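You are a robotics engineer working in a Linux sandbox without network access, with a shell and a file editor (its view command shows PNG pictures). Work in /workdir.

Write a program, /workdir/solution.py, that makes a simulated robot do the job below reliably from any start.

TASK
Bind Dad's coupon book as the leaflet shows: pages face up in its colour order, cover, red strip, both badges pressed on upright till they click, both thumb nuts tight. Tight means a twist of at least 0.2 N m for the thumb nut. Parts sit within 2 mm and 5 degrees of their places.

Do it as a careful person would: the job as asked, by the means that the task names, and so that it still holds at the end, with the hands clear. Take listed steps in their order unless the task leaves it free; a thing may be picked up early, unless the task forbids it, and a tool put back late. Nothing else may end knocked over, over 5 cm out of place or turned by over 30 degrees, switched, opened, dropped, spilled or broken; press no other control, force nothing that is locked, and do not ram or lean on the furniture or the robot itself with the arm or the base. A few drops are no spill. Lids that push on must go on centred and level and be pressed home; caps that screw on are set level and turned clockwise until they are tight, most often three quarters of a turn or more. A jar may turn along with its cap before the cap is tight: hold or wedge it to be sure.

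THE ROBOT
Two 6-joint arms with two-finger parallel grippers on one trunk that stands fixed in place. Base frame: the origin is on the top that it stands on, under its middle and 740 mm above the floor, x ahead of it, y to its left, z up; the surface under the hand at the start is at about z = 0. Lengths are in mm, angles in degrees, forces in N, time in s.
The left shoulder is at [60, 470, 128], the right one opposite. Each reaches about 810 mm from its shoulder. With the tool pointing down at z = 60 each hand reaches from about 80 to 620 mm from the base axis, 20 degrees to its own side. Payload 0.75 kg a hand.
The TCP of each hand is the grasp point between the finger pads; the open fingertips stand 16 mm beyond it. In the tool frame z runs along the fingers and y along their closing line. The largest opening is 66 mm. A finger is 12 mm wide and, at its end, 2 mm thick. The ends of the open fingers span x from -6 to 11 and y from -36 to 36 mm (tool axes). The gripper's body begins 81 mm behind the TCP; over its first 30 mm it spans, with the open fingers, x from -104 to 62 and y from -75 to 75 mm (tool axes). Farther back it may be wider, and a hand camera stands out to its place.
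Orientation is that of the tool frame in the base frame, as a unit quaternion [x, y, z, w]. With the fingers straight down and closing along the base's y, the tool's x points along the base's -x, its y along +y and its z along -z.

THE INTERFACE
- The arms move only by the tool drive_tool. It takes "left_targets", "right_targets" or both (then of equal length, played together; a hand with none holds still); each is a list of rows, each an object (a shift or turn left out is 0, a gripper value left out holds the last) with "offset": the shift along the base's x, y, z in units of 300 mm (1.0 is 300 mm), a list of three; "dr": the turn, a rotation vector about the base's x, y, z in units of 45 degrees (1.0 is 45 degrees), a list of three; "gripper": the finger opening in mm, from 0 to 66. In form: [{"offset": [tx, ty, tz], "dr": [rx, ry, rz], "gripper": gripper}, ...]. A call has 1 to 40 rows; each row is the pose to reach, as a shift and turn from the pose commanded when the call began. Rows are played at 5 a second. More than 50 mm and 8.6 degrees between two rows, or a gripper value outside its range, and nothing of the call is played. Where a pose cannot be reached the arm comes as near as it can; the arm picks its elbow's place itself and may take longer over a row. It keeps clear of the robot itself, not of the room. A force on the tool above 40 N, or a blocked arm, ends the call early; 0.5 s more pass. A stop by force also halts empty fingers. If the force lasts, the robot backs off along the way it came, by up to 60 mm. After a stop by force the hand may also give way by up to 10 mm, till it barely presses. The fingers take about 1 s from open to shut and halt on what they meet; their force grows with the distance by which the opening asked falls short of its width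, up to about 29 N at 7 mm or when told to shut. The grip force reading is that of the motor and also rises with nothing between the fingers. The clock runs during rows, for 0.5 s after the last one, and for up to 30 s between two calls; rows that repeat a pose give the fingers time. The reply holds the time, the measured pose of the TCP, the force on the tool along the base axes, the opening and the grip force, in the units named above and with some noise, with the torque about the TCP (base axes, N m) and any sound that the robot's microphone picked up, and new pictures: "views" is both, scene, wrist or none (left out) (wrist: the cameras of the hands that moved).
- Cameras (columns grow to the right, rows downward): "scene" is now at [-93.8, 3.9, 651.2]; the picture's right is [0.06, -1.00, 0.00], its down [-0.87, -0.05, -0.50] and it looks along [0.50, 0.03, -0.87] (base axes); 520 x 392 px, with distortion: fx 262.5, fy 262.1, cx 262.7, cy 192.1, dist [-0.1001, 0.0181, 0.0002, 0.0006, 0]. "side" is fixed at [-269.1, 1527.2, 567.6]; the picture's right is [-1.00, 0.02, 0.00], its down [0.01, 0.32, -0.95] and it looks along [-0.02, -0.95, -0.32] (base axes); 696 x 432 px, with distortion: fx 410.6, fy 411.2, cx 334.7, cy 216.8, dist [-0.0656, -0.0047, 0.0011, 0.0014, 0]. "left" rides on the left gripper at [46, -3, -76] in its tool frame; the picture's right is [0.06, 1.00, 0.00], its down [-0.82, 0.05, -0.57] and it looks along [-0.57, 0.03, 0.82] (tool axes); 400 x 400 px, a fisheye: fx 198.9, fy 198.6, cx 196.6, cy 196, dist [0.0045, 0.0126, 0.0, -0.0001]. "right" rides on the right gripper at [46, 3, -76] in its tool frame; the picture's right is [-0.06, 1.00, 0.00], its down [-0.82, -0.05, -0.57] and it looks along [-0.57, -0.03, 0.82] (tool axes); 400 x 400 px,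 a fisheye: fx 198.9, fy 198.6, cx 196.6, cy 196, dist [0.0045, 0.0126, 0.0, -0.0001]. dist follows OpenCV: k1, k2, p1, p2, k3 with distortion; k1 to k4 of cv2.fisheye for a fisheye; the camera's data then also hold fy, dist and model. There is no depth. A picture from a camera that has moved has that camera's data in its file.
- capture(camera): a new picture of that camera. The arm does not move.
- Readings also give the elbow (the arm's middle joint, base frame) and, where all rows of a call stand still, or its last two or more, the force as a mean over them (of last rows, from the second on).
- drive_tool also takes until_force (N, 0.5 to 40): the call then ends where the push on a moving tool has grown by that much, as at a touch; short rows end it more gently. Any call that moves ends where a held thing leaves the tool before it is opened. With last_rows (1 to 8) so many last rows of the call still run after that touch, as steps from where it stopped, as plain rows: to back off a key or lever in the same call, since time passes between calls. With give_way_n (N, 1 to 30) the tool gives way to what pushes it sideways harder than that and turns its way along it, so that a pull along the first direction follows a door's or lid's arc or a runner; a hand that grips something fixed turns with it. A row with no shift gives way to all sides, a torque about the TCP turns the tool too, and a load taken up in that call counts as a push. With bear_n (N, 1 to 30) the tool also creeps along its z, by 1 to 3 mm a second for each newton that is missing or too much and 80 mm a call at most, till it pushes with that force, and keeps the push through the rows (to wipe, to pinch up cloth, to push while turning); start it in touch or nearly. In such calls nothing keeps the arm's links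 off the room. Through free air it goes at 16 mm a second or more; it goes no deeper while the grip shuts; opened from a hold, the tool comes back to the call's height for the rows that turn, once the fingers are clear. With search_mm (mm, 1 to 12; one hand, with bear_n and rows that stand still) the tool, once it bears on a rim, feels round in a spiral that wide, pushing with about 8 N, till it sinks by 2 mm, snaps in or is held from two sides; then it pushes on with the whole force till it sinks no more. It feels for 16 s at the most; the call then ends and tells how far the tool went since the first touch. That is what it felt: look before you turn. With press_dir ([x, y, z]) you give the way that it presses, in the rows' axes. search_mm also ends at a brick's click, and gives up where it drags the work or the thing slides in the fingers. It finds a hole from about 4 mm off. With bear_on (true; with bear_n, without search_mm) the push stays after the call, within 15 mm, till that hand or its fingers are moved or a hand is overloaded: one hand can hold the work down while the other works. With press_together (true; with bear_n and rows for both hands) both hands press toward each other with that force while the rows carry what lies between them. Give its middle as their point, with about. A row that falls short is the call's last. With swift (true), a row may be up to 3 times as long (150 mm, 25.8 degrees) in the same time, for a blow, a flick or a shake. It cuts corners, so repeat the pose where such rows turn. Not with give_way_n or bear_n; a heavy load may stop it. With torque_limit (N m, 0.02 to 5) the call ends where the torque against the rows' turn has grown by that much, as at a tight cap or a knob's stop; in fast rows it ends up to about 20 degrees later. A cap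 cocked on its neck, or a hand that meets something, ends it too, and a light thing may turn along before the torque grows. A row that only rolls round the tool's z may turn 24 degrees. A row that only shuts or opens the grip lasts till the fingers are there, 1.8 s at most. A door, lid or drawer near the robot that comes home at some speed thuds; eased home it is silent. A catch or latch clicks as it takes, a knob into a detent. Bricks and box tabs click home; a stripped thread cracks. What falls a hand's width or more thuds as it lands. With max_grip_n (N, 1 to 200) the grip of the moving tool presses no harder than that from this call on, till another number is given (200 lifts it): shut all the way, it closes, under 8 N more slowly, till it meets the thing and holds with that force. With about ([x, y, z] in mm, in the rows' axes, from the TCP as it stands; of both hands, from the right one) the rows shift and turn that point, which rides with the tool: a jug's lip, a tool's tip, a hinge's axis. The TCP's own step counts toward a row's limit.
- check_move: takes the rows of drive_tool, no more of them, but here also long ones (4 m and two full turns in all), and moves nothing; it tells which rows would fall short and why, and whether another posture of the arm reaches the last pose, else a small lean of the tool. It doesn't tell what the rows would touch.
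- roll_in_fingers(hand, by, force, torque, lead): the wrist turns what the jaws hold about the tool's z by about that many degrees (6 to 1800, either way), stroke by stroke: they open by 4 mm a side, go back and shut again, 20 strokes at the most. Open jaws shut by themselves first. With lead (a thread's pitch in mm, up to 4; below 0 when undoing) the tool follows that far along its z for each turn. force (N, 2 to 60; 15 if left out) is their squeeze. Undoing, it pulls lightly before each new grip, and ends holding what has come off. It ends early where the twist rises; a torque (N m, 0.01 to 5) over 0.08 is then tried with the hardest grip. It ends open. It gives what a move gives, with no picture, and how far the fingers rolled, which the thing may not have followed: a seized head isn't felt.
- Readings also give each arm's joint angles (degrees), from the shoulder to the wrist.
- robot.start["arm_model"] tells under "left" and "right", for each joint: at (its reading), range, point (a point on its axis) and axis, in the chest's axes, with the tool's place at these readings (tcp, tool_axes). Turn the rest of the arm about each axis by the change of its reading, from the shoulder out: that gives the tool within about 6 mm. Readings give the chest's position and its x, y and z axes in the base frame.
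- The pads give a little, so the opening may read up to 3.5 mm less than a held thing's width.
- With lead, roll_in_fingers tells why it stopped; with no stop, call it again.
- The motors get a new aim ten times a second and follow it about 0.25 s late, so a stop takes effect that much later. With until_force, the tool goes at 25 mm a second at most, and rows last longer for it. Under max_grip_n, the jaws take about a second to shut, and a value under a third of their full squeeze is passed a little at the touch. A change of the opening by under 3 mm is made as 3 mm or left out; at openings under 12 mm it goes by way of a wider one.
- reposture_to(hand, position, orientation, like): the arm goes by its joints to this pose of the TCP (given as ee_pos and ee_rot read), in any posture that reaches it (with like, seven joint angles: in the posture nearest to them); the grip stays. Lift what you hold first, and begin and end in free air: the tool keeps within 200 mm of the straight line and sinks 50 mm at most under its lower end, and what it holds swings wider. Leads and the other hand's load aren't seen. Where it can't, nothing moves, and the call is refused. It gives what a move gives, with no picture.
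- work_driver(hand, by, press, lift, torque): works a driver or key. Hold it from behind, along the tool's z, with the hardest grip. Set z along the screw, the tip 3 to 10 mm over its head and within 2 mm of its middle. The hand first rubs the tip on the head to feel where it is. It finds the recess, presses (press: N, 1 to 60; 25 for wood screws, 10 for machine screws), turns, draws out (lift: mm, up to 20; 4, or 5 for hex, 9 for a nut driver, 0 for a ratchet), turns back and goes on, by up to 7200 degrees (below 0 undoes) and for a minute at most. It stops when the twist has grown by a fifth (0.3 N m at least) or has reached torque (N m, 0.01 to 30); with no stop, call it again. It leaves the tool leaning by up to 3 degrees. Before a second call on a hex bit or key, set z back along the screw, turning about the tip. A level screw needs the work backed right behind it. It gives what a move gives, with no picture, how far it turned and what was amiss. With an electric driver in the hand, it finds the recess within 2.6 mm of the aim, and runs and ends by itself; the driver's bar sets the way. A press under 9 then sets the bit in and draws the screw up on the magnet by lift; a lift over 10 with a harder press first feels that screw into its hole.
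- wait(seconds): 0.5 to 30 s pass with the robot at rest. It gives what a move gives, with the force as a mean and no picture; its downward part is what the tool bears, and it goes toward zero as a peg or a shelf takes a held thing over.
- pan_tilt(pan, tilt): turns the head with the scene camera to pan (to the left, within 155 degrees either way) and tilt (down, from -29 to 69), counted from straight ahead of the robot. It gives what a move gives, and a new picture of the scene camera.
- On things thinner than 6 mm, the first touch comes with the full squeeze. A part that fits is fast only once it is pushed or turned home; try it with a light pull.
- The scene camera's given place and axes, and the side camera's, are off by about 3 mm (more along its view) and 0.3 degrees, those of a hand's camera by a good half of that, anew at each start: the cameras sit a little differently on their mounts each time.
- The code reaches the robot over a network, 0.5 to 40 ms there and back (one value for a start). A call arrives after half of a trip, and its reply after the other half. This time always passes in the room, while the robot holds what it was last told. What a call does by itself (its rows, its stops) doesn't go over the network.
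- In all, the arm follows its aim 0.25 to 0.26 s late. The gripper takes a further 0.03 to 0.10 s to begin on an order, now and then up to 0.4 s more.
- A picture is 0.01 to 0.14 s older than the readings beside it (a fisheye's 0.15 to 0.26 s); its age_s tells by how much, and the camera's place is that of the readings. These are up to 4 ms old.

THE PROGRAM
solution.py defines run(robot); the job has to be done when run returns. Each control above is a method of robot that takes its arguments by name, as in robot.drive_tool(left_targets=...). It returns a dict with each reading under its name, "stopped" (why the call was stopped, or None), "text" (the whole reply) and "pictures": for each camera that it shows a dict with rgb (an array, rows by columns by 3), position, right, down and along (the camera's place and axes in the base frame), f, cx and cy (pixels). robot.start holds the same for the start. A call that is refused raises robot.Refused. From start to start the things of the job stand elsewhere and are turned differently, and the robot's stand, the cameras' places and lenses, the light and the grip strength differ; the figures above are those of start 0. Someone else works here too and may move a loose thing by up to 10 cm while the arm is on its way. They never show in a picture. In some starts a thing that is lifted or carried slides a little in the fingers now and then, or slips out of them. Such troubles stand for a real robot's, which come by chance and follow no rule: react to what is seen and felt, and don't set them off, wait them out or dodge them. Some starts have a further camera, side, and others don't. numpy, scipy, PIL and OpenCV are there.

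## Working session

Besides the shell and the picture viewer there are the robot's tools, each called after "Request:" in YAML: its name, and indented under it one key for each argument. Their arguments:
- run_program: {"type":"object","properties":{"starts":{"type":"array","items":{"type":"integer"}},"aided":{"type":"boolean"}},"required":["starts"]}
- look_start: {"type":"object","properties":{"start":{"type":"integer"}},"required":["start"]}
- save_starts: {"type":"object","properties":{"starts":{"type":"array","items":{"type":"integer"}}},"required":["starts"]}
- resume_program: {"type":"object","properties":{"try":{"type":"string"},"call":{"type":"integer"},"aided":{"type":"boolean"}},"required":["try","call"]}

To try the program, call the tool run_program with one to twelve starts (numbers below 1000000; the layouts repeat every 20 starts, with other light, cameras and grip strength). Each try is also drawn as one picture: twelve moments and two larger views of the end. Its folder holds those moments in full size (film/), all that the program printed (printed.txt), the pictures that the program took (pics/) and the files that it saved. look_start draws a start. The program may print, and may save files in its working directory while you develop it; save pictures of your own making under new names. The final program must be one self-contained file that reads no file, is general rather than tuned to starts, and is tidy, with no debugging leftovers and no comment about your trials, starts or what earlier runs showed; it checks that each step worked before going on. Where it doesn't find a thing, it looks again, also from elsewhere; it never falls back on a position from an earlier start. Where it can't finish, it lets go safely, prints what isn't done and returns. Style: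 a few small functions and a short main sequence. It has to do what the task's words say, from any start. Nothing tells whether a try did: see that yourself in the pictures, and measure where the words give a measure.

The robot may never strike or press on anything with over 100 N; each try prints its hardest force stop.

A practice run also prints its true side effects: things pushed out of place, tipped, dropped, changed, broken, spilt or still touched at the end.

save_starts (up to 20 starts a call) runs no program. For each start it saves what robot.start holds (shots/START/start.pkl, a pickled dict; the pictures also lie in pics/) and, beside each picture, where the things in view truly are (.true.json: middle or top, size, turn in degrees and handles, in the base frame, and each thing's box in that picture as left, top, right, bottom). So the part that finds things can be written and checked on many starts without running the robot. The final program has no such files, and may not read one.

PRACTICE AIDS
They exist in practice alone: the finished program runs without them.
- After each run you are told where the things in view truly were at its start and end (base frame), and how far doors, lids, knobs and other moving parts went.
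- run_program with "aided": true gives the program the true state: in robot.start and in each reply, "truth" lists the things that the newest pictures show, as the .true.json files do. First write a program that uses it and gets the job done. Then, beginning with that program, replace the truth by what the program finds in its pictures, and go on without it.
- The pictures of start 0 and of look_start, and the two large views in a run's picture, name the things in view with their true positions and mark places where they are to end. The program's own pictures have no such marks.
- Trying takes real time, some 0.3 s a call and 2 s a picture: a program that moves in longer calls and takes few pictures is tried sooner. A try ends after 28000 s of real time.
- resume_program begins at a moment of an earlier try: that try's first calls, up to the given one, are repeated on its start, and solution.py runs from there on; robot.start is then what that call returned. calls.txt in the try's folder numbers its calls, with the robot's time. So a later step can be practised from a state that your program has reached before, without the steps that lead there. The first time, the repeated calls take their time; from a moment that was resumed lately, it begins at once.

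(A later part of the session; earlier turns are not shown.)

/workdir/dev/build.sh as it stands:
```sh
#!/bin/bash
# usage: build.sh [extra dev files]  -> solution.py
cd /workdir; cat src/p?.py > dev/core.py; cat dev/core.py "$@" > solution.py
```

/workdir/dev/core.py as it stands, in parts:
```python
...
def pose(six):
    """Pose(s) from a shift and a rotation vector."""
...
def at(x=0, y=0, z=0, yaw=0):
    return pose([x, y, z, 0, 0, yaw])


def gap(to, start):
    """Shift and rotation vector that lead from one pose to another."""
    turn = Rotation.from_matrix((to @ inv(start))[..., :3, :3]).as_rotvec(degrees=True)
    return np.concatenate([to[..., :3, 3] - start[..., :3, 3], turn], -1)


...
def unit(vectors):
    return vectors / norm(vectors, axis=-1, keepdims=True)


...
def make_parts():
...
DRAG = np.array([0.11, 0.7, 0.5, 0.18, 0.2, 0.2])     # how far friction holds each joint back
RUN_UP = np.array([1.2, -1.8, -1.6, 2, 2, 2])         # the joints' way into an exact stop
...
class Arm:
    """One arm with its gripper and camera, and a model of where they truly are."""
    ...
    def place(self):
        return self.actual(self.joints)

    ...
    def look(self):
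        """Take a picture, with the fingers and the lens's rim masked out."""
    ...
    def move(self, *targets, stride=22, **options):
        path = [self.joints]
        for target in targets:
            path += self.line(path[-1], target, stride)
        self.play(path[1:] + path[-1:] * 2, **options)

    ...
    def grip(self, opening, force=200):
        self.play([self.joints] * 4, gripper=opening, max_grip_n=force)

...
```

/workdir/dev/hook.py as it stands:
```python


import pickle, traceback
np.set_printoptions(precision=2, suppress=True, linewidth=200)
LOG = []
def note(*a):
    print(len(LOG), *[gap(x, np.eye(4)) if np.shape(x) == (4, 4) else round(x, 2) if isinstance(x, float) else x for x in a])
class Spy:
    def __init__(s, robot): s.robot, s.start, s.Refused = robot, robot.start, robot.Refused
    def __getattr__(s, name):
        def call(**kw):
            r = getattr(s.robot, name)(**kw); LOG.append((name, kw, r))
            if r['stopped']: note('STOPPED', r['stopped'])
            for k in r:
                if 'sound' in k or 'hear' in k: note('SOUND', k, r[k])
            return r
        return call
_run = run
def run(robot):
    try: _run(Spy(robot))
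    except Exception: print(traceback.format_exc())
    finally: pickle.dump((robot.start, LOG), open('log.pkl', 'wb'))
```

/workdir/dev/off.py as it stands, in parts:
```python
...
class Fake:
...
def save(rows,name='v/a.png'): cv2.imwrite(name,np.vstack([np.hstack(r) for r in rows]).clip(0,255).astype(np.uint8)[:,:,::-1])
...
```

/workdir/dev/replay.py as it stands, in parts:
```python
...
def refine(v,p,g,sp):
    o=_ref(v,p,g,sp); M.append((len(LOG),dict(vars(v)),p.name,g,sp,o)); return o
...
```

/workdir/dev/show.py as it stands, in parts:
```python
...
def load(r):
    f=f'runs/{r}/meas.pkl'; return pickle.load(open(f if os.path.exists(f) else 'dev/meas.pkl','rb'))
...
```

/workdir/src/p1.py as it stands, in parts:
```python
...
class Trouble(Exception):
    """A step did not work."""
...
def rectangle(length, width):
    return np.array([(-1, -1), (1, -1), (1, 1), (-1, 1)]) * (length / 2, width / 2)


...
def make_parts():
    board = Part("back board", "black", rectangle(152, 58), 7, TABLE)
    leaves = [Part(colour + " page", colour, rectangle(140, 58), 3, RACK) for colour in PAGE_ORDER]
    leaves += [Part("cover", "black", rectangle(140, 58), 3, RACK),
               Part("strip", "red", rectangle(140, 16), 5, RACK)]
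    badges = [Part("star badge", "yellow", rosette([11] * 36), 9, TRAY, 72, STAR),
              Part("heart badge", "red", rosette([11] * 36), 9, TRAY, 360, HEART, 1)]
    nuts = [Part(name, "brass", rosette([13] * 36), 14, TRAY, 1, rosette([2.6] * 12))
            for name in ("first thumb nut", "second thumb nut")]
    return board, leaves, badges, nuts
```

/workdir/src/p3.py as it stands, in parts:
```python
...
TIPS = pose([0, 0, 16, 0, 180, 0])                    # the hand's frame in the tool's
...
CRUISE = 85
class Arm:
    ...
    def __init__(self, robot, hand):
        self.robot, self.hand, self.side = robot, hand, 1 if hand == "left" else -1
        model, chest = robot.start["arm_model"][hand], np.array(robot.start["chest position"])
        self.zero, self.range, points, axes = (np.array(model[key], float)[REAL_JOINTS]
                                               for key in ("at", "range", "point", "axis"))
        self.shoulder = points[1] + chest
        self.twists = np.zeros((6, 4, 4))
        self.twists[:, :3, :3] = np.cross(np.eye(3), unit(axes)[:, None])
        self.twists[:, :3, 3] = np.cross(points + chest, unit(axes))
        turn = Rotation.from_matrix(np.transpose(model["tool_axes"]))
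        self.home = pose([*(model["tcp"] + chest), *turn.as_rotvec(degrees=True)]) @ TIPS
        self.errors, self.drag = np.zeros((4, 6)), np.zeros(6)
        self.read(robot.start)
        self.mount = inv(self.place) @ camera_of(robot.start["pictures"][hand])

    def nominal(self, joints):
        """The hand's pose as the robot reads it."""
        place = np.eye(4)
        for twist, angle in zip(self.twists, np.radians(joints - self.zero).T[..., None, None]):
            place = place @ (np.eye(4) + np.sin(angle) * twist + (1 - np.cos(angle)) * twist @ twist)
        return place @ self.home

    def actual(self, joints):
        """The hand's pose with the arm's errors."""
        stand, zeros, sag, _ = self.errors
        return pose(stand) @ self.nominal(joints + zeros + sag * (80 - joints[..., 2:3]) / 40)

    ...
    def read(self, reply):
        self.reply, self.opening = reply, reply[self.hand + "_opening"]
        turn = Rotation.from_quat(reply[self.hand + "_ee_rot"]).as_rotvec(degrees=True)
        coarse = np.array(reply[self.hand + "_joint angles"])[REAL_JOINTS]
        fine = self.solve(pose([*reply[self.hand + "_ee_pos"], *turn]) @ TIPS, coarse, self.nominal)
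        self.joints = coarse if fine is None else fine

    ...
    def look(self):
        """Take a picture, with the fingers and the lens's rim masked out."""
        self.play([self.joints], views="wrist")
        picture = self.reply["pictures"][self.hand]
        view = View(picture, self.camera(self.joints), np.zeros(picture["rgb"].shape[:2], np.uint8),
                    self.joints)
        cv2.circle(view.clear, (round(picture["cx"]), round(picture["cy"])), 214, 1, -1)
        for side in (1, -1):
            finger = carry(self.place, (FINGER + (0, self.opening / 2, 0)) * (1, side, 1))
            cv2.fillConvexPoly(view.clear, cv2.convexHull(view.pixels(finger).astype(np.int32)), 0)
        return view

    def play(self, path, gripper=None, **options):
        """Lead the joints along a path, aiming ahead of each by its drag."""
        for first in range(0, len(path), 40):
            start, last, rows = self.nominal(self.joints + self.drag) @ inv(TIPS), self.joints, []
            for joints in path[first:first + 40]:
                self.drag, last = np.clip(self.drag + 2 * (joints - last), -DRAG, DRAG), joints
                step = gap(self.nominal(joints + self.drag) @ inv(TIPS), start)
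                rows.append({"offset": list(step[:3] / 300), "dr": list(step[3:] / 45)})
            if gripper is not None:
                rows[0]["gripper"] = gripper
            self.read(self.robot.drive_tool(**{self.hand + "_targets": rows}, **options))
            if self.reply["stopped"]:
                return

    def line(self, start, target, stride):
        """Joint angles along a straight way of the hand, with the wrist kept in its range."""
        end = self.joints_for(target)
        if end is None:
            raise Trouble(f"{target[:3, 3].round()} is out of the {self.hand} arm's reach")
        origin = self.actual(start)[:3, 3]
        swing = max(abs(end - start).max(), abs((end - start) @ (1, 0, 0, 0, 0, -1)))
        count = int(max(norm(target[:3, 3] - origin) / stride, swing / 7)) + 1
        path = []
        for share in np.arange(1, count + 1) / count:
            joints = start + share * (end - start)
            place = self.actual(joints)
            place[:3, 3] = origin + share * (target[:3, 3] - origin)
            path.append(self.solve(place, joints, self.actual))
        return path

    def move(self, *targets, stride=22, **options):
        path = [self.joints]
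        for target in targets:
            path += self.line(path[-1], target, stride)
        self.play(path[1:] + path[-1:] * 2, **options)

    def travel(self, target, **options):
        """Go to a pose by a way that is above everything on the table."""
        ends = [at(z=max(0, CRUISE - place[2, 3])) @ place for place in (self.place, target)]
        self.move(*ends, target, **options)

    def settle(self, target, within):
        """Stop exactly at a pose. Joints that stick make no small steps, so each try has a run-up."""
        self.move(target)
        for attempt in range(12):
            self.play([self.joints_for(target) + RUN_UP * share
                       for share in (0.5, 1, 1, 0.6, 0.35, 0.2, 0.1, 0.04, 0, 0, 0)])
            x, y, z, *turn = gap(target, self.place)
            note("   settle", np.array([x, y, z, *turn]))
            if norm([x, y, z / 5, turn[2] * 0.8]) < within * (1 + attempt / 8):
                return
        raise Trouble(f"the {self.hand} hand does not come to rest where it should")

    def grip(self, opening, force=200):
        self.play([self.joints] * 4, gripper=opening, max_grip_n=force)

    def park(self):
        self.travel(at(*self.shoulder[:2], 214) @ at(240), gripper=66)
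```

View /workdir/v/a.png

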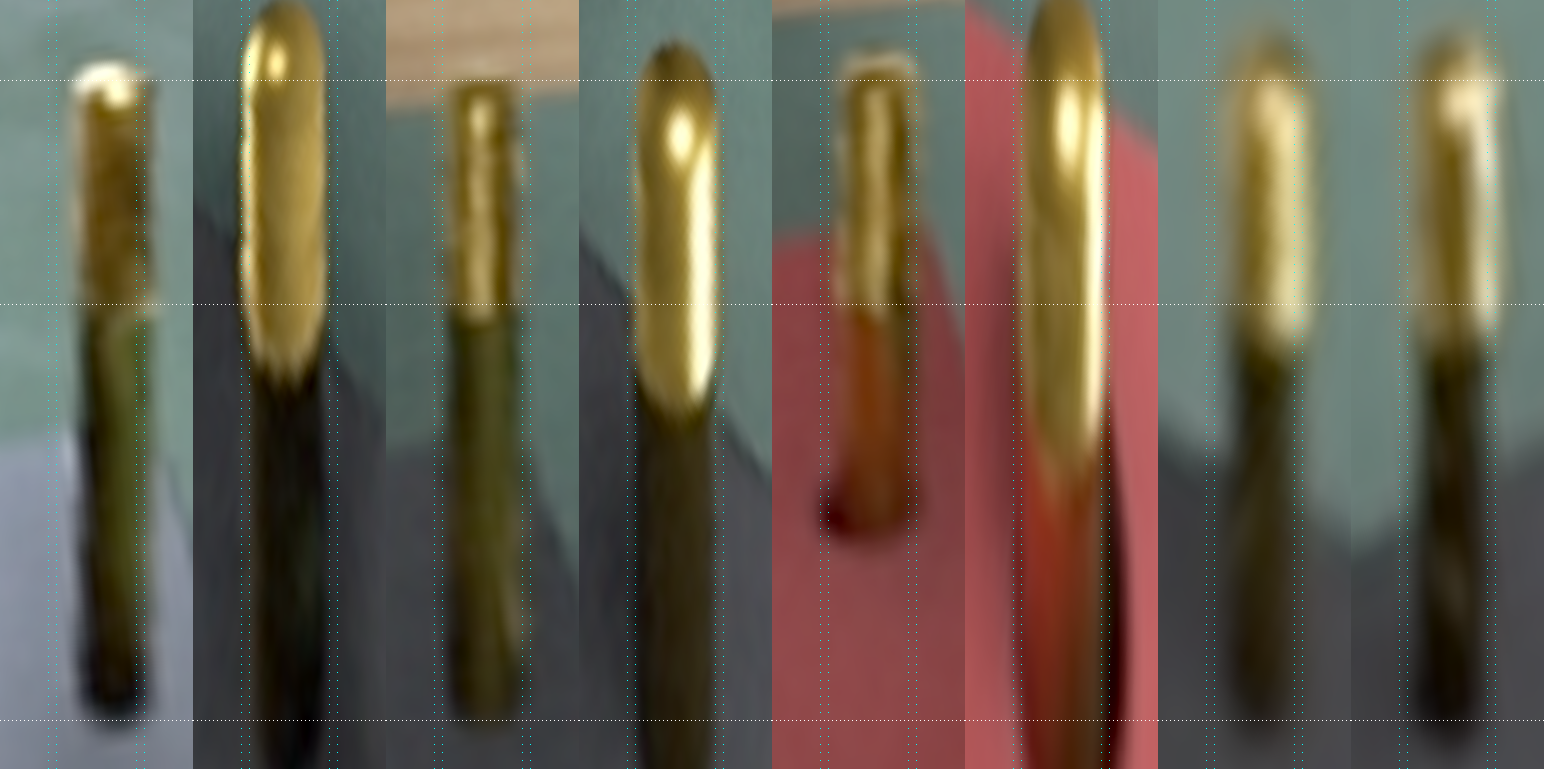

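```bash
cd /workdir; python3 - <<'EOF'
import pickle
st,L=pickle.load(open('runs/008_start1/log.pkl','rb'))
for i in list(range(82,91))+[103]:
    n,k,r=L[i]; print(i+1,len(k['left_targets']),r['left_ee_pos'],r['left_ft_force'],r['left_opening'],r['left_joint angles'],[(t['centre'],t['yaw'],t['tilt'],t['foot_top_z']) for t in r.get('truth',[])[:2]] if r['pictures'] else '')
EOF
cat > dev/x2.py <<'EOF'
def tr(arm, n=2): return [(t['centre'],t['yaw'],t['tilt'],t['foot_top_z']) for t in arm.reply.get('truth',[])[:n]]
def run(robot):
    arm = Arm(robot, "left")
    arm.errors = np.array([float(x) for x in "-2.26 -0.52 4.85 -0.14 -0.01 0.16 -1.16 0.14 0.44 0.38 -1.02 -2.6 -0.02 -0.12 0.01 -0.03 0.21 -0. -1.61 -0.01 -1.87 -0.25 -0.01 0.05".split()]).reshape(4,6)
    arm.mount = MOUNT; arm.drag = -DRAG*np.sign(RUN_UP)
    board, leaves, badges, nuts = make_parts(); leaf = leaves[0]
    held = pose([-0.07, 0.03, 6.7, 0.76, 0.34, 179.97]); P = arm.place
    for dz in (4,8,12,18,26,32,39):
        arm.move(at(z=-dz)@P, stride=4)
        sh, T = refine(arm.look(), leaf, arm.place@held, np.array([5,2,3,3,6,2.]))
        note(dz, gap(arm.place,P), arm.reply['left_ft_force'], sh, gap(inv(arm.place)@T, held), tr(arm))
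    arm.grip(66); arm.look(); note(gap(arm.place,P), tr(arm))
    for dz in (30,20,5):
        arm.move(at(z=-dz)@P, stride=6); arm.look(); note(gap(arm.place,P), tr(arm))
EOF
python3 - >> dev/x2.py <<'EOF'
import sys; sys.path.insert(0,'dev')
from off import *
st,L=pickle.load(open('runs/008_start1/log.pkl','rb')); print('MOUNT=np.array(',Arm(Fake(st),'left').mount.tolist(),')')
EOF
dev/build.sh dev/x2.py dev/hook.py
```

```text
83 11 [239.6, 1.5, 63.4] [0.4, -1.8, 3.6] 57.2 [69.3, 33.5, 0.0, 72.4, -0.8, 74.7, 72.2] 
84 1 [239.6, 1.5, 63.4] [0.2, -2.7, 3.8] 57.2 [69.3, 33.5, 0.0, 72.4, -0.8, 74.7, 72.2] [([232.0, 1.0, 23.0], 180.0, 0, [0.0, 47.0]), ([233.0, 0.0, 53.0], -180.0, 0, [52.0, 55.0])]
85 12 [239.3, 2.6, 23.6] [2.6, -7.5, 10.0] 56.2 [69.4, 36.1, 0.0, 75.8, -1.1, 68.9, 71.8] 
86 1 [239.3, 2.6, 23.6] [2.2, -7.6, 9.9] 56.2 [69.4, 36.1, 0.0, 75.8, -1.2, 68.9, 71.8] [([233.0, 1.0, 24.0], 180.0, 0, [0.0, 47.0]), ([232.0, 1.0, 17.0], 180.0, 6, [12.0, 22.0])]
87 4 [240.2, 2.0, 23.6] [4.2, -9.1, 9.0] 65.5 [69.4, 36.1, 0.0, 75.9, -1.2, 68.6, 71.7] 
88 7 [240.6, 1.5, 50.8] [2.2, -6.5, -4.1] 65.9 [69.4, 34.7, 0.0, 72.8, -1.3, 73.6, 71.8] 
89 7 [262.3, 3.6, 86.4] [0.6, -2.1, 4.4] 65.9 [66.6, 33.6, 0.0, 67.7, -0.2, 79.1, 69.5] 
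90 1 [262.3, 3.6, 86.4] [1.1, -2.4, 4.7] 65.9 [66.6, 33.6, 0.0, 67.7, -0.2, 79.1, 69.5] [([233.0, -2.0, 23.0], -180.0, 0, [0.0, 47.0]), ([233.0, -4.0, 20.0], -180.0, 22, [8.0, 33.0])]
91 15 [382.3, 190.6, 99.5] [6.9, -5.8, 1.8] 65.9 [40.9, 17.0, 0.0, 92.0, 0.1, 71.5, 41.8] 
104 1 [282.4, 95.1, 128.1] [-5.7, 9.9, -3.0] 57.2 [59.4, 19.3, 0.0, 83.0, -0.1, 81.4, 62.1] [([233.0, -2.0, 23.0], -180.0, 0, [0.0, 47.0]), ([233.0, -4.0, 20.0], -180.0, 22, [8.0, 33.0])]
```

Request:
resume_program:
  try: "008_start1"
  call: 84
  aided: true

```text
start 1: the program ran to its end; ended at 214 s after 2 calls; force stops 0; side effects: bk page0 is still touched; picture: runs/009_start1/film.png
truly, at the start (base frame, mm): book back board middle [250.0, -65.0, 23.0], turned -1.0 degrees; coupon page middle [336.0, 332.0, 20.0], turned -91.0 degrees; coupon page middle [369.0, 193.0, 20.0], turned -1.0 degrees; coupon page middle [433.0, -323.0, 20.0], turned -89.0 degrees; coupon page middle [246.0, 333.0, 20.0], turned -91.0 degrees; coupon page middle [253.0, -327.0, 20.0], turned -89.0 degrees; coupon page middle [425.0, 331.0, 20.0], turned -91.0 degrees; book front board middle [342.0, -319.0, 22.0], turned -89.0 degrees; spine strip middle [340.0, -212.0, 21.0], turned 1.0 degrees; star badge middle [233.0, 195.0, 11.0], turned -91.0 degrees; thumb nut middle [216.0, -192.0, 13.0], turned -51.0 degrees; heart badge middle [439.0, -159.0, 11.0], turned -89.0 degrees; thumb nut middle [334.0, -161.0, 13.0], turned -89.0 degrees; cover tray middle [341.0, -274.0, 9.0], turned -89.0 degrees; page tray middle [335.0, 288.0, 9.0], turned -91.0 degrees; coupon book leaflet middle [622.0, 20.0, 133.0], turned -89.0 degrees
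truly, at the end (base frame, mm): book back board middle [232.0, 1.0, 23.0], turned 180.0 degrees; coupon page middle [232.0, 2.0, 48.0], turned -180.0 degrees; coupon page middle [369.0, 193.0, 20.0], turned -1.0 degrees; coupon page middle [433.0, -323.0, 20.0], turned -89.0 degrees; coupon page middle [246.0, 333.0, 20.0], turned -91.0 degrees; coupon page middle [253.0, -327.0, 20.0], turned -89.0 degrees; coupon page middle [426.0, 331.0, 20.0], turned -91.0 degrees; book front board middle [342.0, -319.0, 22.0], turned -89.0 degrees; spine strip middle [340.0, -212.0, 21.0], turned 1.0 degrees; star badge middle [233.0, 195.0, 11.0], turned -91.0 degrees; thumb nut middle [216.0, -192.0, 13.0], turned -51.0 degrees; heart badge middle [439.0, -159.0, 11.0], turned -89.0 degrees; thumb nut middle [334.0, -161.0, 13.0], turned -89.0 degrees; cover tray middle [341.0, -274.0, 9.0], turned -89.0 degrees; page tray middle [335.0, 288.0, 9.0], turned -91.0 degrees; coupon book leaflet middle [622.0, 20.0, 133.0], turned -89.0 degrees
Traceback (most recent call last):
AttributeError: 'list' object has no attribute 'shape'

During handling of the above exception, another exception occurred:

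Traceback (most recent call last):
  File "solution.py", line 521, in run
    try: _run(Spy(robot))
         ~~~~^^^^^^^^^^^^
  File "solution.py", line 497, in run
    note(dz, gap(arm.place,P), arm.reply['left_ft_force'], sh, gap(inv(arm.place)@T, held), tr(arm))
    ~~~~^^^^^^^^^^^^^^^^^^^^^^^^^^^^^^^^^^^^^^^^^^^^^^^^^^^^^^^^^^^^^^^^^^^^^^^^^^^^^^^^^^^^^^^^^^^^
  File "solution.py", line 508, in note
    print(len(LOG), *[gap(x, np.eye(4)) if np.shape(x) == (4, 4) else round(x, 2) if isinstance(x, float) else x for x in a])
                                           ~~~~~~~~^^^
ValueError: setting an array element with a sequence. The requested array has an inhomogeneous shape after 2 dimensions. The detected shape was (2, 4) + inhomogeneous part.
```

```bash
cd /workdir; sed -i 's/if np.shape(x) == (4, 4)/if getattr(x, "shape", 0) == (4, 4)/' dev/hook.py; dev/build.sh dev/x2.py dev/hook.py
```

```text
(no output)
```

Request:
resume_program:
  try: "008_start1"
  call: 84
  aided: true

```text
start 1: the program ran to its end; ended at 236 s after 22 calls; force stops 0; side effects: none; picture: runs/010_start1/film.png
truly, at the start (base frame, mm): book back board middle [250.0, -65.0, 23.0], turned -1.0 degrees; coupon page middle [336.0, 332.0, 20.0], turned -91.0 degrees; coupon page middle [369.0, 193.0, 20.0], turned -1.0 degrees; coupon page middle [433.0, -323.0, 20.0], turned -89.0 degrees; coupon page middle [246.0, 333.0, 20.0], turned -91.0 degrees; coupon page middle [253.0, -327.0, 20.0], turned -89.0 degrees; coupon page middle [425.0, 331.0, 20.0], turned -91.0 degrees; book front board middle [342.0, -319.0, 22.0], turned -89.0 degrees; spine strip middle [340.0, -212.0, 21.0], turned 1.0 degrees; star badge middle [233.0, 195.0,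 11.0], turned -91.0 degrees; thumb nut middle [216.0, -192.0, 13.0], turned -51.0 degrees; heart badge middle [439.0, -159.0, 11.0], turned -89.0 degrees; thumb nut middle [334.0, -161.0, 13.0], turned -89.0 degrees; cover tray middle [341.0, -274.0, 9.0], turned -89.0 degrees; page tray middle [335.0, 288.0, 9.0], turned -91.0 degrees; coupon book leaflet middle [622.0, 20.0, 133.0], turned -89.0 degrees
truly, at the end (base frame, mm): book back board middle [233.0, 1.0, 23.0], turned -180.0 degrees; coupon page middle [234.0, 1.0, 10.0], turned -180.0 degrees; coupon page middle [369.0, 193.0, 20.0], turned -1.0 degrees; coupon page middle [433.0, -323.0, 20.0], turned -89.0 degrees; coupon page middle [246.0, 333.0, 20.0], turned -91.0 degrees; coupon page middle [253.0, -327.0, 20.0], turned -89.0 degrees; coupon page middle [426.0, 331.0, 20.0], turned -91.0 degrees; book front board middle [342.0, -319.0, 22.0], turned -89.0 degrees; spine strip middle [340.0, -212.0, 21.0], turned 1.0 degrees; star badge middle [233.0, 195.0, 11.0], turned -91.0 degrees; thumb nut middle [216.0, -192.0, 13.0], turned -51.0 degrees; heart badge middle [439.0, -159.0, 11.0], turned -89.0 degrees; thumb nut middle [334.0, -161.0, 13.0], turned -89.0 degrees; cover tray middle [341.0, -274.0, 9.0], turned -89.0 degrees; page tray middle [335.0, 288.0, 9.0], turned -91.0 degrees; coupon book leaflet middle [622.0, 20.0, 133.0], turned -89.0 degrees
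2 4 [-0.38  1.74 -4.21  0.11  0.12  0.01] [0.0, -2.9, 4.3] 0.96 [-0.2  -0.03  0.22  0.09 -0.32 -0.  ] [([232.0, 1.0, 23.0], 180.0, 0, [0.0, 47.0]), ([232.0, 2.0, 49.0], -180.0, 0, [47.0, 51.0])]
4 8 [  0.09   2.03 -11.32   0.68   0.14  -0.34] [-2.6, 7.3, 1.3] 0.98 [-0.06  0.01  0.08 -0.03 -0.4  -0.03] [([232.0, 2.0, 23.0], 180.0, 0, [0.0, 47.0]), ([233.0, 2.0, 42.0], 180.0, 1, [40.0, 44.0])]
6 12 [  1.06  -1.83 -11.19  -0.34  -0.13   0.01] [1.9, -5.5, 2.1] 0.97 [-0.08 -0.01  0.08 -0.   -0.43 -0.03] [([233.0, -1.0, 23.0], -180.0, 0, [0.0, 47.0]), ([234.0, -2.0, 42.0], -180.0, 1, [40.0, 44.0])]
8 18 [ -1.45  -0.96 -16.5   -0.33  -0.25  -0.1 ] [1.1, -2.5, 3.6] 0.98 [-0.05 -0.02  0.1   0.05 -0.36 -0.02] [([233.0, -1.0, 23.0], -180.0, 0, [0.0, 47.0]), ([231.0, -1.0, 37.0], -180.0, 1, [34.0, 39.0])]
10 26 [ -1.34  -1.58 -19.09  -0.45  -0.25   0.02] [0.4, -2.9, 11.8] 0.98 [-0.05  0.08  0.12 -0.49  0.06 -0.02] [([233.0, -1.0, 24.0], -180.0, 0, [0.0, 47.0]), ([232.0, -1.0, 34.0], -180.0, 1, [32.0, 36.0])]
12 32 [  0.86   2.38 -37.22   0.43   0.47   0.04] [-0.2, -2.1, 3.6] 0.98 [-0.08 -0.02  0.89 -1.45 -0.21 -0.12] [([233.0, 2.0, 23.0], -180.0, 0, [0.0, 47.0]), ([234.0, 2.0, 17.0], -180.0, 1, [14.0, 20.0])]
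14 39 [  1.58   1.22 -39.62   0.47  -0.33   0.03] [0.1, 0.7, 4.6] 0.97 [-0.08 -0.05  0.88 -1.15 -0.17 -0.09] [([233.0, 2.0, 23.0], -180.0, 0, [0.0, 47.0]), ([234.0, 1.0, 15.0], -180.0, 1, [12.0, 17.0])]
16 [  1.59   0.72 -39.91   0.47  -0.33   0.03] [([233.0, 1.0, 23.0], -180.0, 0, [0.0, 47.0]), ([234.0, 1.0, 10.0], -180.0, 0, [8.0, 11.0])]
18 [ -1.93   0.71 -34.41   0.43   0.58   0.04] [([233.0, 1.0, 23.0], -180.0, 0, [0.0, 47.0]), ([234.0, 1.0, 10.0], -180.0, 0, [8.0, 11.0])]
20 [  1.08  -3.1  -19.38  -0.34  -0.14  -0.21] [([233.0, 1.0, 23.0], -180.0, 0, [0.0, 47.0]), ([234.0, 1.0, 10.0], -180.0, 0, [8.0, 11.0])]
22 [ 1.59 -0.4  -3.4  -0.54 -0.71  0.23] [([233.0, 1.0, 23.0], -180.0, 0, [0.0, 47.0]), ([234.0, 1.0, 10.0], -180.0, 0, [8.0, 11.0])]
```

```bash
cd /workdir; python3 - <<'EOF'
s=open('src/p3.py').read()
a=s.index("    def play("); b=s.index("    def line(")
s=s[:a]+'''    def play(self, path, gripper=None, **options):
        """Lead the joints along a path, aiming ahead of each by its drag."""
        for first in range(0, len(path), 40):
            start, rows = self.nominal(self.goal + self.drag) @ inv(TIPS), []
            for joints in path[first:first + 40]:
                self.drag = np.clip(self.drag + 2 * (joints - self.goal), -DRAG, DRAG)
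                self.goal = joints
                step = gap(self.nominal(joints + self.drag) @ inv(TIPS), start)
                rows.append({"offset": list(step[:3] / 300), "dr": list(step[3:] / 45)})
            if gripper is not None:
                rows[0]["gripper"] = gripper
            self.read(self.robot.drive_tool(**{self.hand + "_targets": rows}, **options))
            if self.reply["stopped"]:
                self.goal, self.drag = self.joints, np.zeros(6)
                return

    def learn(self, share):
        """Allow for this share of the last miss in the moves to come."""
        self.goal = self.goal + share * (self.joints - self.goal)

'''+s[b:]
a=s.index("    def move("); b=s.index("    def park(")
s=s[:a]+'''    def move(self, *targets, stride=22, **options):
        path = [self.goal]
        for target in targets:
            path += self.line(path[-1], target, stride)
        self.play(path[1:] + path[-1:], **options)

    def rise(self, height, stride=4, **options):
        """Go straight up, or down if the height is below zero."""
        self.move(at(z=height) @ self.actual(self.goal), stride=stride, **options)

    def travel(self, target, **options):
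        """Go to a pose by a way that is above everything on the table."""
        ends = [at(z=CRUISE - place[2, 3]) @ place
                for place in (self.actual(self.goal), target) if place[2, 3] < CRUISE]
        self.move(*ends, target, **options)
        self.learn(0.5)

    def settle(self, target, within):
        """Stop exactly at a pose. Joints that stick make no small steps, so each try has a run-up."""
        self.move(target)
        joints = self.goal
        for attempt in range(12):
            self.play([joints + RUN_UP * share
                       for share in (0.5, 1, 1, 0.6, 0.35, 0.2, 0.1, 0.04, 0, 0, 0)])
            x, y, z, *turn = gap(target, self.place)
            note("   settle", np.array([x, y, z, *turn]))
            if norm([x, y, z / 5, turn[2] * 0.8]) < within * (1 + attempt / 8):
                return
            self.learn(0.4 if attempt else 0.8)
        raise Trouble(f"the {self.hand} hand does not come to rest where it should")

    def grip(self, opening, force=200):
        self.play([self.goal] * 4, gripper=opening, max_grip_n=force)

'''+s[b:]
s=s.replace('self.play([self.joints], views="wrist")','self.play([self.goal], views="wrist")').replace("        self.read(robot.start)\n","        self.read(robot.start)\n        self.goal = self.joints\n")
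open('src/p3.py','w').write(s)
s=open('src/p1.py').read().replace("rectangle(152, 58), 7,","rectangle(152, 58), 8,"); open('src/p1.py','w').write(s)
EOF
cat > dev/x3.py <<'EOF'
def run(robot):
    global note
    say, note = note, lambda *a: 0
    arms = Arm(robot, "left"), Arm(robot, "right"); rng = np.random.default_rng(0); out = []
    for arm in arms: arm.park()
    for arm in arms:
        arm.travel(at(235, 0, 60))
        for rep in range(2):
          for stride in (2, 4, 8, 30):
            for dz in (9, 15, 23):
                T = at(235 + rng.uniform(-3, 3), rng.uniform(-3, 3), 48); n = len(LOG)
                try: arm.settle(T, .5)
                except Trouble: pass
                e0 = gap(arm.place, T); n = len(LOG) - n - 1
                arm.rise(-dz, stride); e1 = gap(arm.place, at(z=-dz) @ T)
                arm.rise(-12, stride); e2 = gap(arm.place, at(z=-dz-12) @ T)
                arm.rise(12, stride); e3 = gap(arm.place, at(z=-dz) @ T)
                out.append([arm.side, stride, dz, n, *e0, *e1, *e2, *e3])
        arm.park()
    np.save('out.npy', out)
EOF
dev/build.sh dev/x3.py dev/hook.py
```

```text
(no output)
```

Request:
run_program:
  starts: [1,2]
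  aided: true

```text
start 1: the program ran to its end; ended at 793 s after 383 calls; force stops 0; side effects: none; picture: runs/011_start1/film.png
truly, at the start (base frame, mm): book back board middle [250.0, -65.0, 23.0], turned -1.0 degrees; coupon page middle [336.0, 332.0, 20.0], turned -91.0 degrees; coupon page middle [369.0, 193.0, 20.0], turned -1.0 degrees; coupon page middle [433.0, -323.0, 20.0], turned -89.0 degrees; coupon page middle [246.0, 333.0, 20.0], turned -91.0 degrees; coupon page middle [253.0, -327.0, 20.0], turned -89.0 degrees; coupon page middle [425.0, 331.0, 20.0], turned -91.0 degrees; book front board middle [342.0, -319.0, 22.0], turned -89.0 degrees; spine strip middle [340.0, -212.0, 21.0], turned 1.0 degrees; star badge middle [233.0, 195.0, 11.0], turned -91.0 degrees; thumb nut middle [216.0, -192.0, 13.0], turned -51.0 degrees; heart badge middle [439.0, -159.0, 11.0], turned -89.0 degrees; thumb nut middle [334.0, -161.0, 13.0], turned -89.0 degrees; cover tray middle [341.0, -274.0, 9.0], turned -89.0 degrees; page tray middle [335.0, 288.0, 9.0], turned -91.0 degrees; coupon book leaflet middle [622.0, 20.0, 133.0], turned -89.0 degrees
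truly, at the end (base frame, mm): book back board middle [250.0, -65.0, 23.0], turned -1.0 degrees; coupon page middle [336.0, 332.0, 20.0], turned -91.0 degrees; coupon page middle [369.0, 193.0, 20.0], turned -1.0 degrees; coupon page middle [433.0, -323.0, 20.0], turned -89.0 degrees; coupon page middle [246.0, 333.0, 20.0], turned -91.0 degrees; coupon page middle [253.0, -327.0, 20.0], turned -89.0 degrees; coupon page middle [425.0, 331.0, 20.0], turned -91.0 degrees; book front board middle [342.0, -319.0, 22.0], turned -89.0 degrees; spine strip middle [340.0, -212.0, 21.0], turned 1.0 degrees; star badge middle [233.0, 195.0, 11.0], turned -91.0 degrees; thumb nut middle [216.0, -192.0, 13.0], turned -51.0 degrees; heart badge middle [439.0, -159.0, 11.0], turned -89.0 degrees; thumb nut middle [334.0, -161.0, 13.0], turned -89.0 degrees; page tray middle [335.0, 288.0, 9.0], turned -91.0 degrees; cover tray middle [341.0, -274.0, 9.0], turned -89.0 degrees; red t-shirt middle [629.0, 410.0, 35.0], its own corners (two of the hem, then the upper outer ends) [[548.0, 415.0, 2.0], [624.0, 433.0, 1.0], [645.0, 312.0, 1.0], [568.0, 483.0, 3.0]], the middle of its top edge [721.0, 357.0, 2.0], 17% lying open

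start 2: the program ran to its end; ended at 735 s after 363 calls; force stops 0; side effects: none; picture: runs/011_start2/film.png
truly, at the start (base frame, mm): book back board middle [274.0, -1.0, 23.0], turned 42.0 degrees; coupon page middle [355.0, 364.0, 20.0], turned -90.0 degrees; coupon page middle [391.0, 225.0, 20.0], turned 0.0 degrees; coupon page middle [437.0, -329.0, 20.0], turned -89.0 degrees; coupon page middle [265.0, 364.0, 20.0], turned -90.0 degrees; coupon page middle [257.0, -331.0, 20.0], turned -89.0 degrees; coupon page middle [445.0, 364.0, 20.0], turned -90.0 degrees; book front board middle [347.0, -324.0, 22.0], turned -89.0 degrees; spine strip middle [346.0, -217.0, 21.0], turned 1.0 degrees; star badge middle [255.0, 225.0, 11.0], turned -90.0 degrees; thumb nut middle [166.0, -279.0, 7.0], turned -105.0 degrees; heart badge middle [445.0, -165.0, 11.0], turned -89.0 degrees; thumb nut middle [340.0, -166.0, 13.0], turned -89.0 degrees; page tray middle [355.0, 320.0, 9.0], turned -90.0 degrees; cover tray middle [347.0, -279.0, 9.0], turned -89.0 degrees; coupon book leaflet middle [622.0, 1.0, 133.0], turned -91.0 degrees
truly, at the end (base frame, mm): book back board middle [273.0, 1.0, 23.0], turned 40.0 degrees; coupon page middle [355.0, 364.0, 20.0], turned -90.0 degrees; coupon page middle [391.0, 225.0, 20.0], turned 0.0 degrees; coupon page middle [437.0, -329.0, 20.0], turned -89.0 degrees; coupon page middle [265.0, 364.0, 20.0], turned -90.0 degrees; coupon page middle [257.0, -331.0, 20.0], turned -89.0 degrees; coupon page middle [445.0, 364.0, 20.0], turned -90.0 degrees; book front board middle [347.0, -324.0, 22.0], turned -89.0 degrees; spine strip middle [346.0, -217.0, 21.0], turned 1.0 degrees; star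 badge middle [255.0, 225.0, 11.0], turned -90.0 degrees; thumb nut middle [166.0, -279.0, 7.0], turned -105.0 degrees; heart badge middle [445.0, -165.0, 11.0], turned -89.0 degrees; thumb nut middle [340.0, -166.0, 13.0], turned -89.0 degrees; page tray middle [355.0, 320.0, 9.0], turned -90.0 degrees; cover tray middle [347.0, -279.0, 9.0], turned -89.0 degrees; red t-shirt middle [629.0, 410.0, 35.0], its own corners (two of the hem, then the upper outer ends) [[548.0, 415.0, 2.0], [624.0, 433.0, 1.0], [645.0, 312.0, 1.0], [568.0, 483.0, 3.0]], the middle of its top edge [721.0, 357.0, 2.0], 17% lying open
```

```bash
cd /workdir; cat > dev/t9.py <<'EOF'
from off import *
for s in(1,2):
    O=np.load(f'runs/011_start{s}/out.npy')
    for side in(1,-1):
        A=O[O[:,0]==side]; E=A[:,4:].reshape(-1,4,6).copy(); r=unit(np.array([175,-470*side])); E[:,:,:2]=E[:,:,:2]@np.array([r,[-r[1]*side,r[0]*side]]).T
        print(s,side,'tries',A[:,3].mean(),A[:,3].max(),'sd',E[:,0].std(0))
        for st in(2,4,8,30):
            D=(E[:,1:,:3]-E[:,:1,:3])[A[:,1]==st]; print('  ',st,*[f'{m}±{d}' for m,d in zip(D.mean(0).round(1),D.std(0).round(1))])
    st,L=pickle.load(open(f'runs/011_start{s}/log.pkl','rb'))
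    n,k,r=L[8]; print([round(L[i][2]['clock']-L[i-1][2]['clock']-.2*len(L[i][1]['left_targets']),1) for i in range(5,25)])
EOF
python3 dev/t9.py
```

```text
1 1 tries 3.25 9.0 sd [0.27 0.31 0.6  0.12 0.16 0.12]
   2 [0.  0.4 0.8]±[0.4 0.4 0.5] [-0.4  0.6  0.8]±[0.1 0.4 0.5] [ 0.2  1.6 -0.9]±[0.5 0.8 1. ]
   4 [-0.   0.5  1. ]±[0.6 0.5 0.7] [-0.3  0.6  1.1]±[0.8 0.5 0.6] [ 0.1  1.4 -0.6]±[1.3 0.4 1.8]
   8 [-0.6  0.2  0.9]±[0.9 0.6 0.6] [-1.1  0.4  0.4]±[0.5 0.5 0.6] [-1.2  1.2 -1.4]±[0.5 0.5 1.3]
   30 [0.3 0.1 0.7]±[0.4 0.1 1.2] [0.3 0.  0.5]±[0.5 0.1 0.9] [-0.   1.  -0.9]±[0.5 0.7 0.7]
1 -1 tries 4.458333333333333 10.0 sd [0.29 0.32 0.83 0.16 0.14 0.13]
   2 [-0.2  0.2  0.9]±[0.5 0.5 0.7] [-0.7  0.2  1.1]±[0.6 0.5 0.8] [ 1.2  1.1 -0.5]±[0.8 0.6 1.4]
   4 [-0.3 -0.   0.8]±[0.4 0.2 0.6] [-0.7  0.2  0.6]±[0.6 0.4 0.8] [ 1.4  0.7 -0.8]±[0.5 0.5 1.7]
   8 [-0.1  0.3  0.5]±[0.5 0.4 1. ] [-0.3  0.2  1. ]±[0.5 0.3 1.1] [ 0.6  1.5 -0.4]±[0.8 0.5 0.8]
   30 [-0.2  0.2  1.2]±[0.9 0.2 0.7] [0.  0.4 1.3]±[1.  0.6 1.2] [ 1.4  1.5 -0.8]±[1.2 0.5 1.4]
[0.5, 0.5, 0.6, 0.5, 0.5, 0.6, 0.5, 0.5, 0.5, 0.6, 0.5, 0.6, 0.6, 0.5, 0.5, 0.6, 0.5, 0.5, 0.6, 0.5]
2 1 tries 3.4166666666666665 7.0 sd [0.34 0.24 0.51 0.12 0.07 0.16]
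   2 [-0.7  0.3  0.4]±[0.6 0.4 0.8] [-0.8  0.3  0.5]±[0.6 0.3 1. ] [ 1.1  1.1 -0.7]±[0.8 0.3 0.7]
   4 [-0.1  0.2  1.2]±[0.6 0.2 1.1] [-0.5  0.3  0.8]±[0.3 0.2 0.5] [ 1.3  0.7 -0.3]±[0.2 0.4 0.7]
   8 [-0.3  0.   0.1]±[0.4 0.1 0.5] [-0.2  0.2  0.9]±[0.7 0.1 0.6] [ 1.1  0.8 -0.5]±[0.8 0.3 0.4]
   30 [-0.1  0.2  0.9]±[0.4 0.4 0.7] [-0.4  0.4  0.7]±[0.4 0.3 0.7] [ 1.4  1.2 -0.5]±[0.7 0.4 0.9]
2 -1 tries 3.4583333333333335 9.0 sd [0.27 0.37 0.75 0.13 0.19 0.15]
   2 [-0.5  0.7  0.2]±[0.2 0.4 0.9] [-0.7  0.8  0.3]±[0.6 0.3 0.8] [-0.1  1.4 -2.4]±[0.5 0.5 1.1]
   4 [-0.4  0.7  0. ]±[0.7 0.4 1. ] [-0.1  0.9  0.7]±[0.3 0.5 0.8] [ 0.7  1.3 -1.5]±[0.6 0.6 1.3]
   8 [-0.7  0.4  0.8]±[0.4 0.2 0.7] [-0.4  0.5  0.5]±[0.9 0.2 0.9] [-0.1  0.9 -2. ]±[0.7 0.5 0.7]
   30 [-0.1  0.1  0.9]±[0.4 0.1 0.9] [-0.3  0.2  0.9]±[0.6 0.1 0.8] [-0.   0.8 -1.9]±[0.9 0.7 1.4]
[0.5, 0.5, 0.5, 0.5, 0.6, 0.5, 0.5, 0.5, 0.6, 0.5, 0.5, 0.5, 0.5, 0.6, 0.5, 0.5, 0.5, 0.5, 0.6, 0.5]
```

```bash
cd /workdir; cat > dev/t10.py <<'EOF'
from off import *
st,L=pickle.load(open('runs/010_start1/log.pkl','rb'))
P=[r['pictures']['left']['rgb'] for n,k,r in L if r['pictures']]
z=lambda a: cv2.resize(255*(a/255)**.7,None,fx=5,fy=5,interpolation=cv2.INTER_CUBIC)
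save([[z(p[60:105,128:172]) for p in P[:7]],[z(p[222:282,138:182]) for p in P[:7]],[z(p[135:195,115:159]) for p in P[:7]]])
EOF
python3 dev/t10.py
```

```text
(no output)
```

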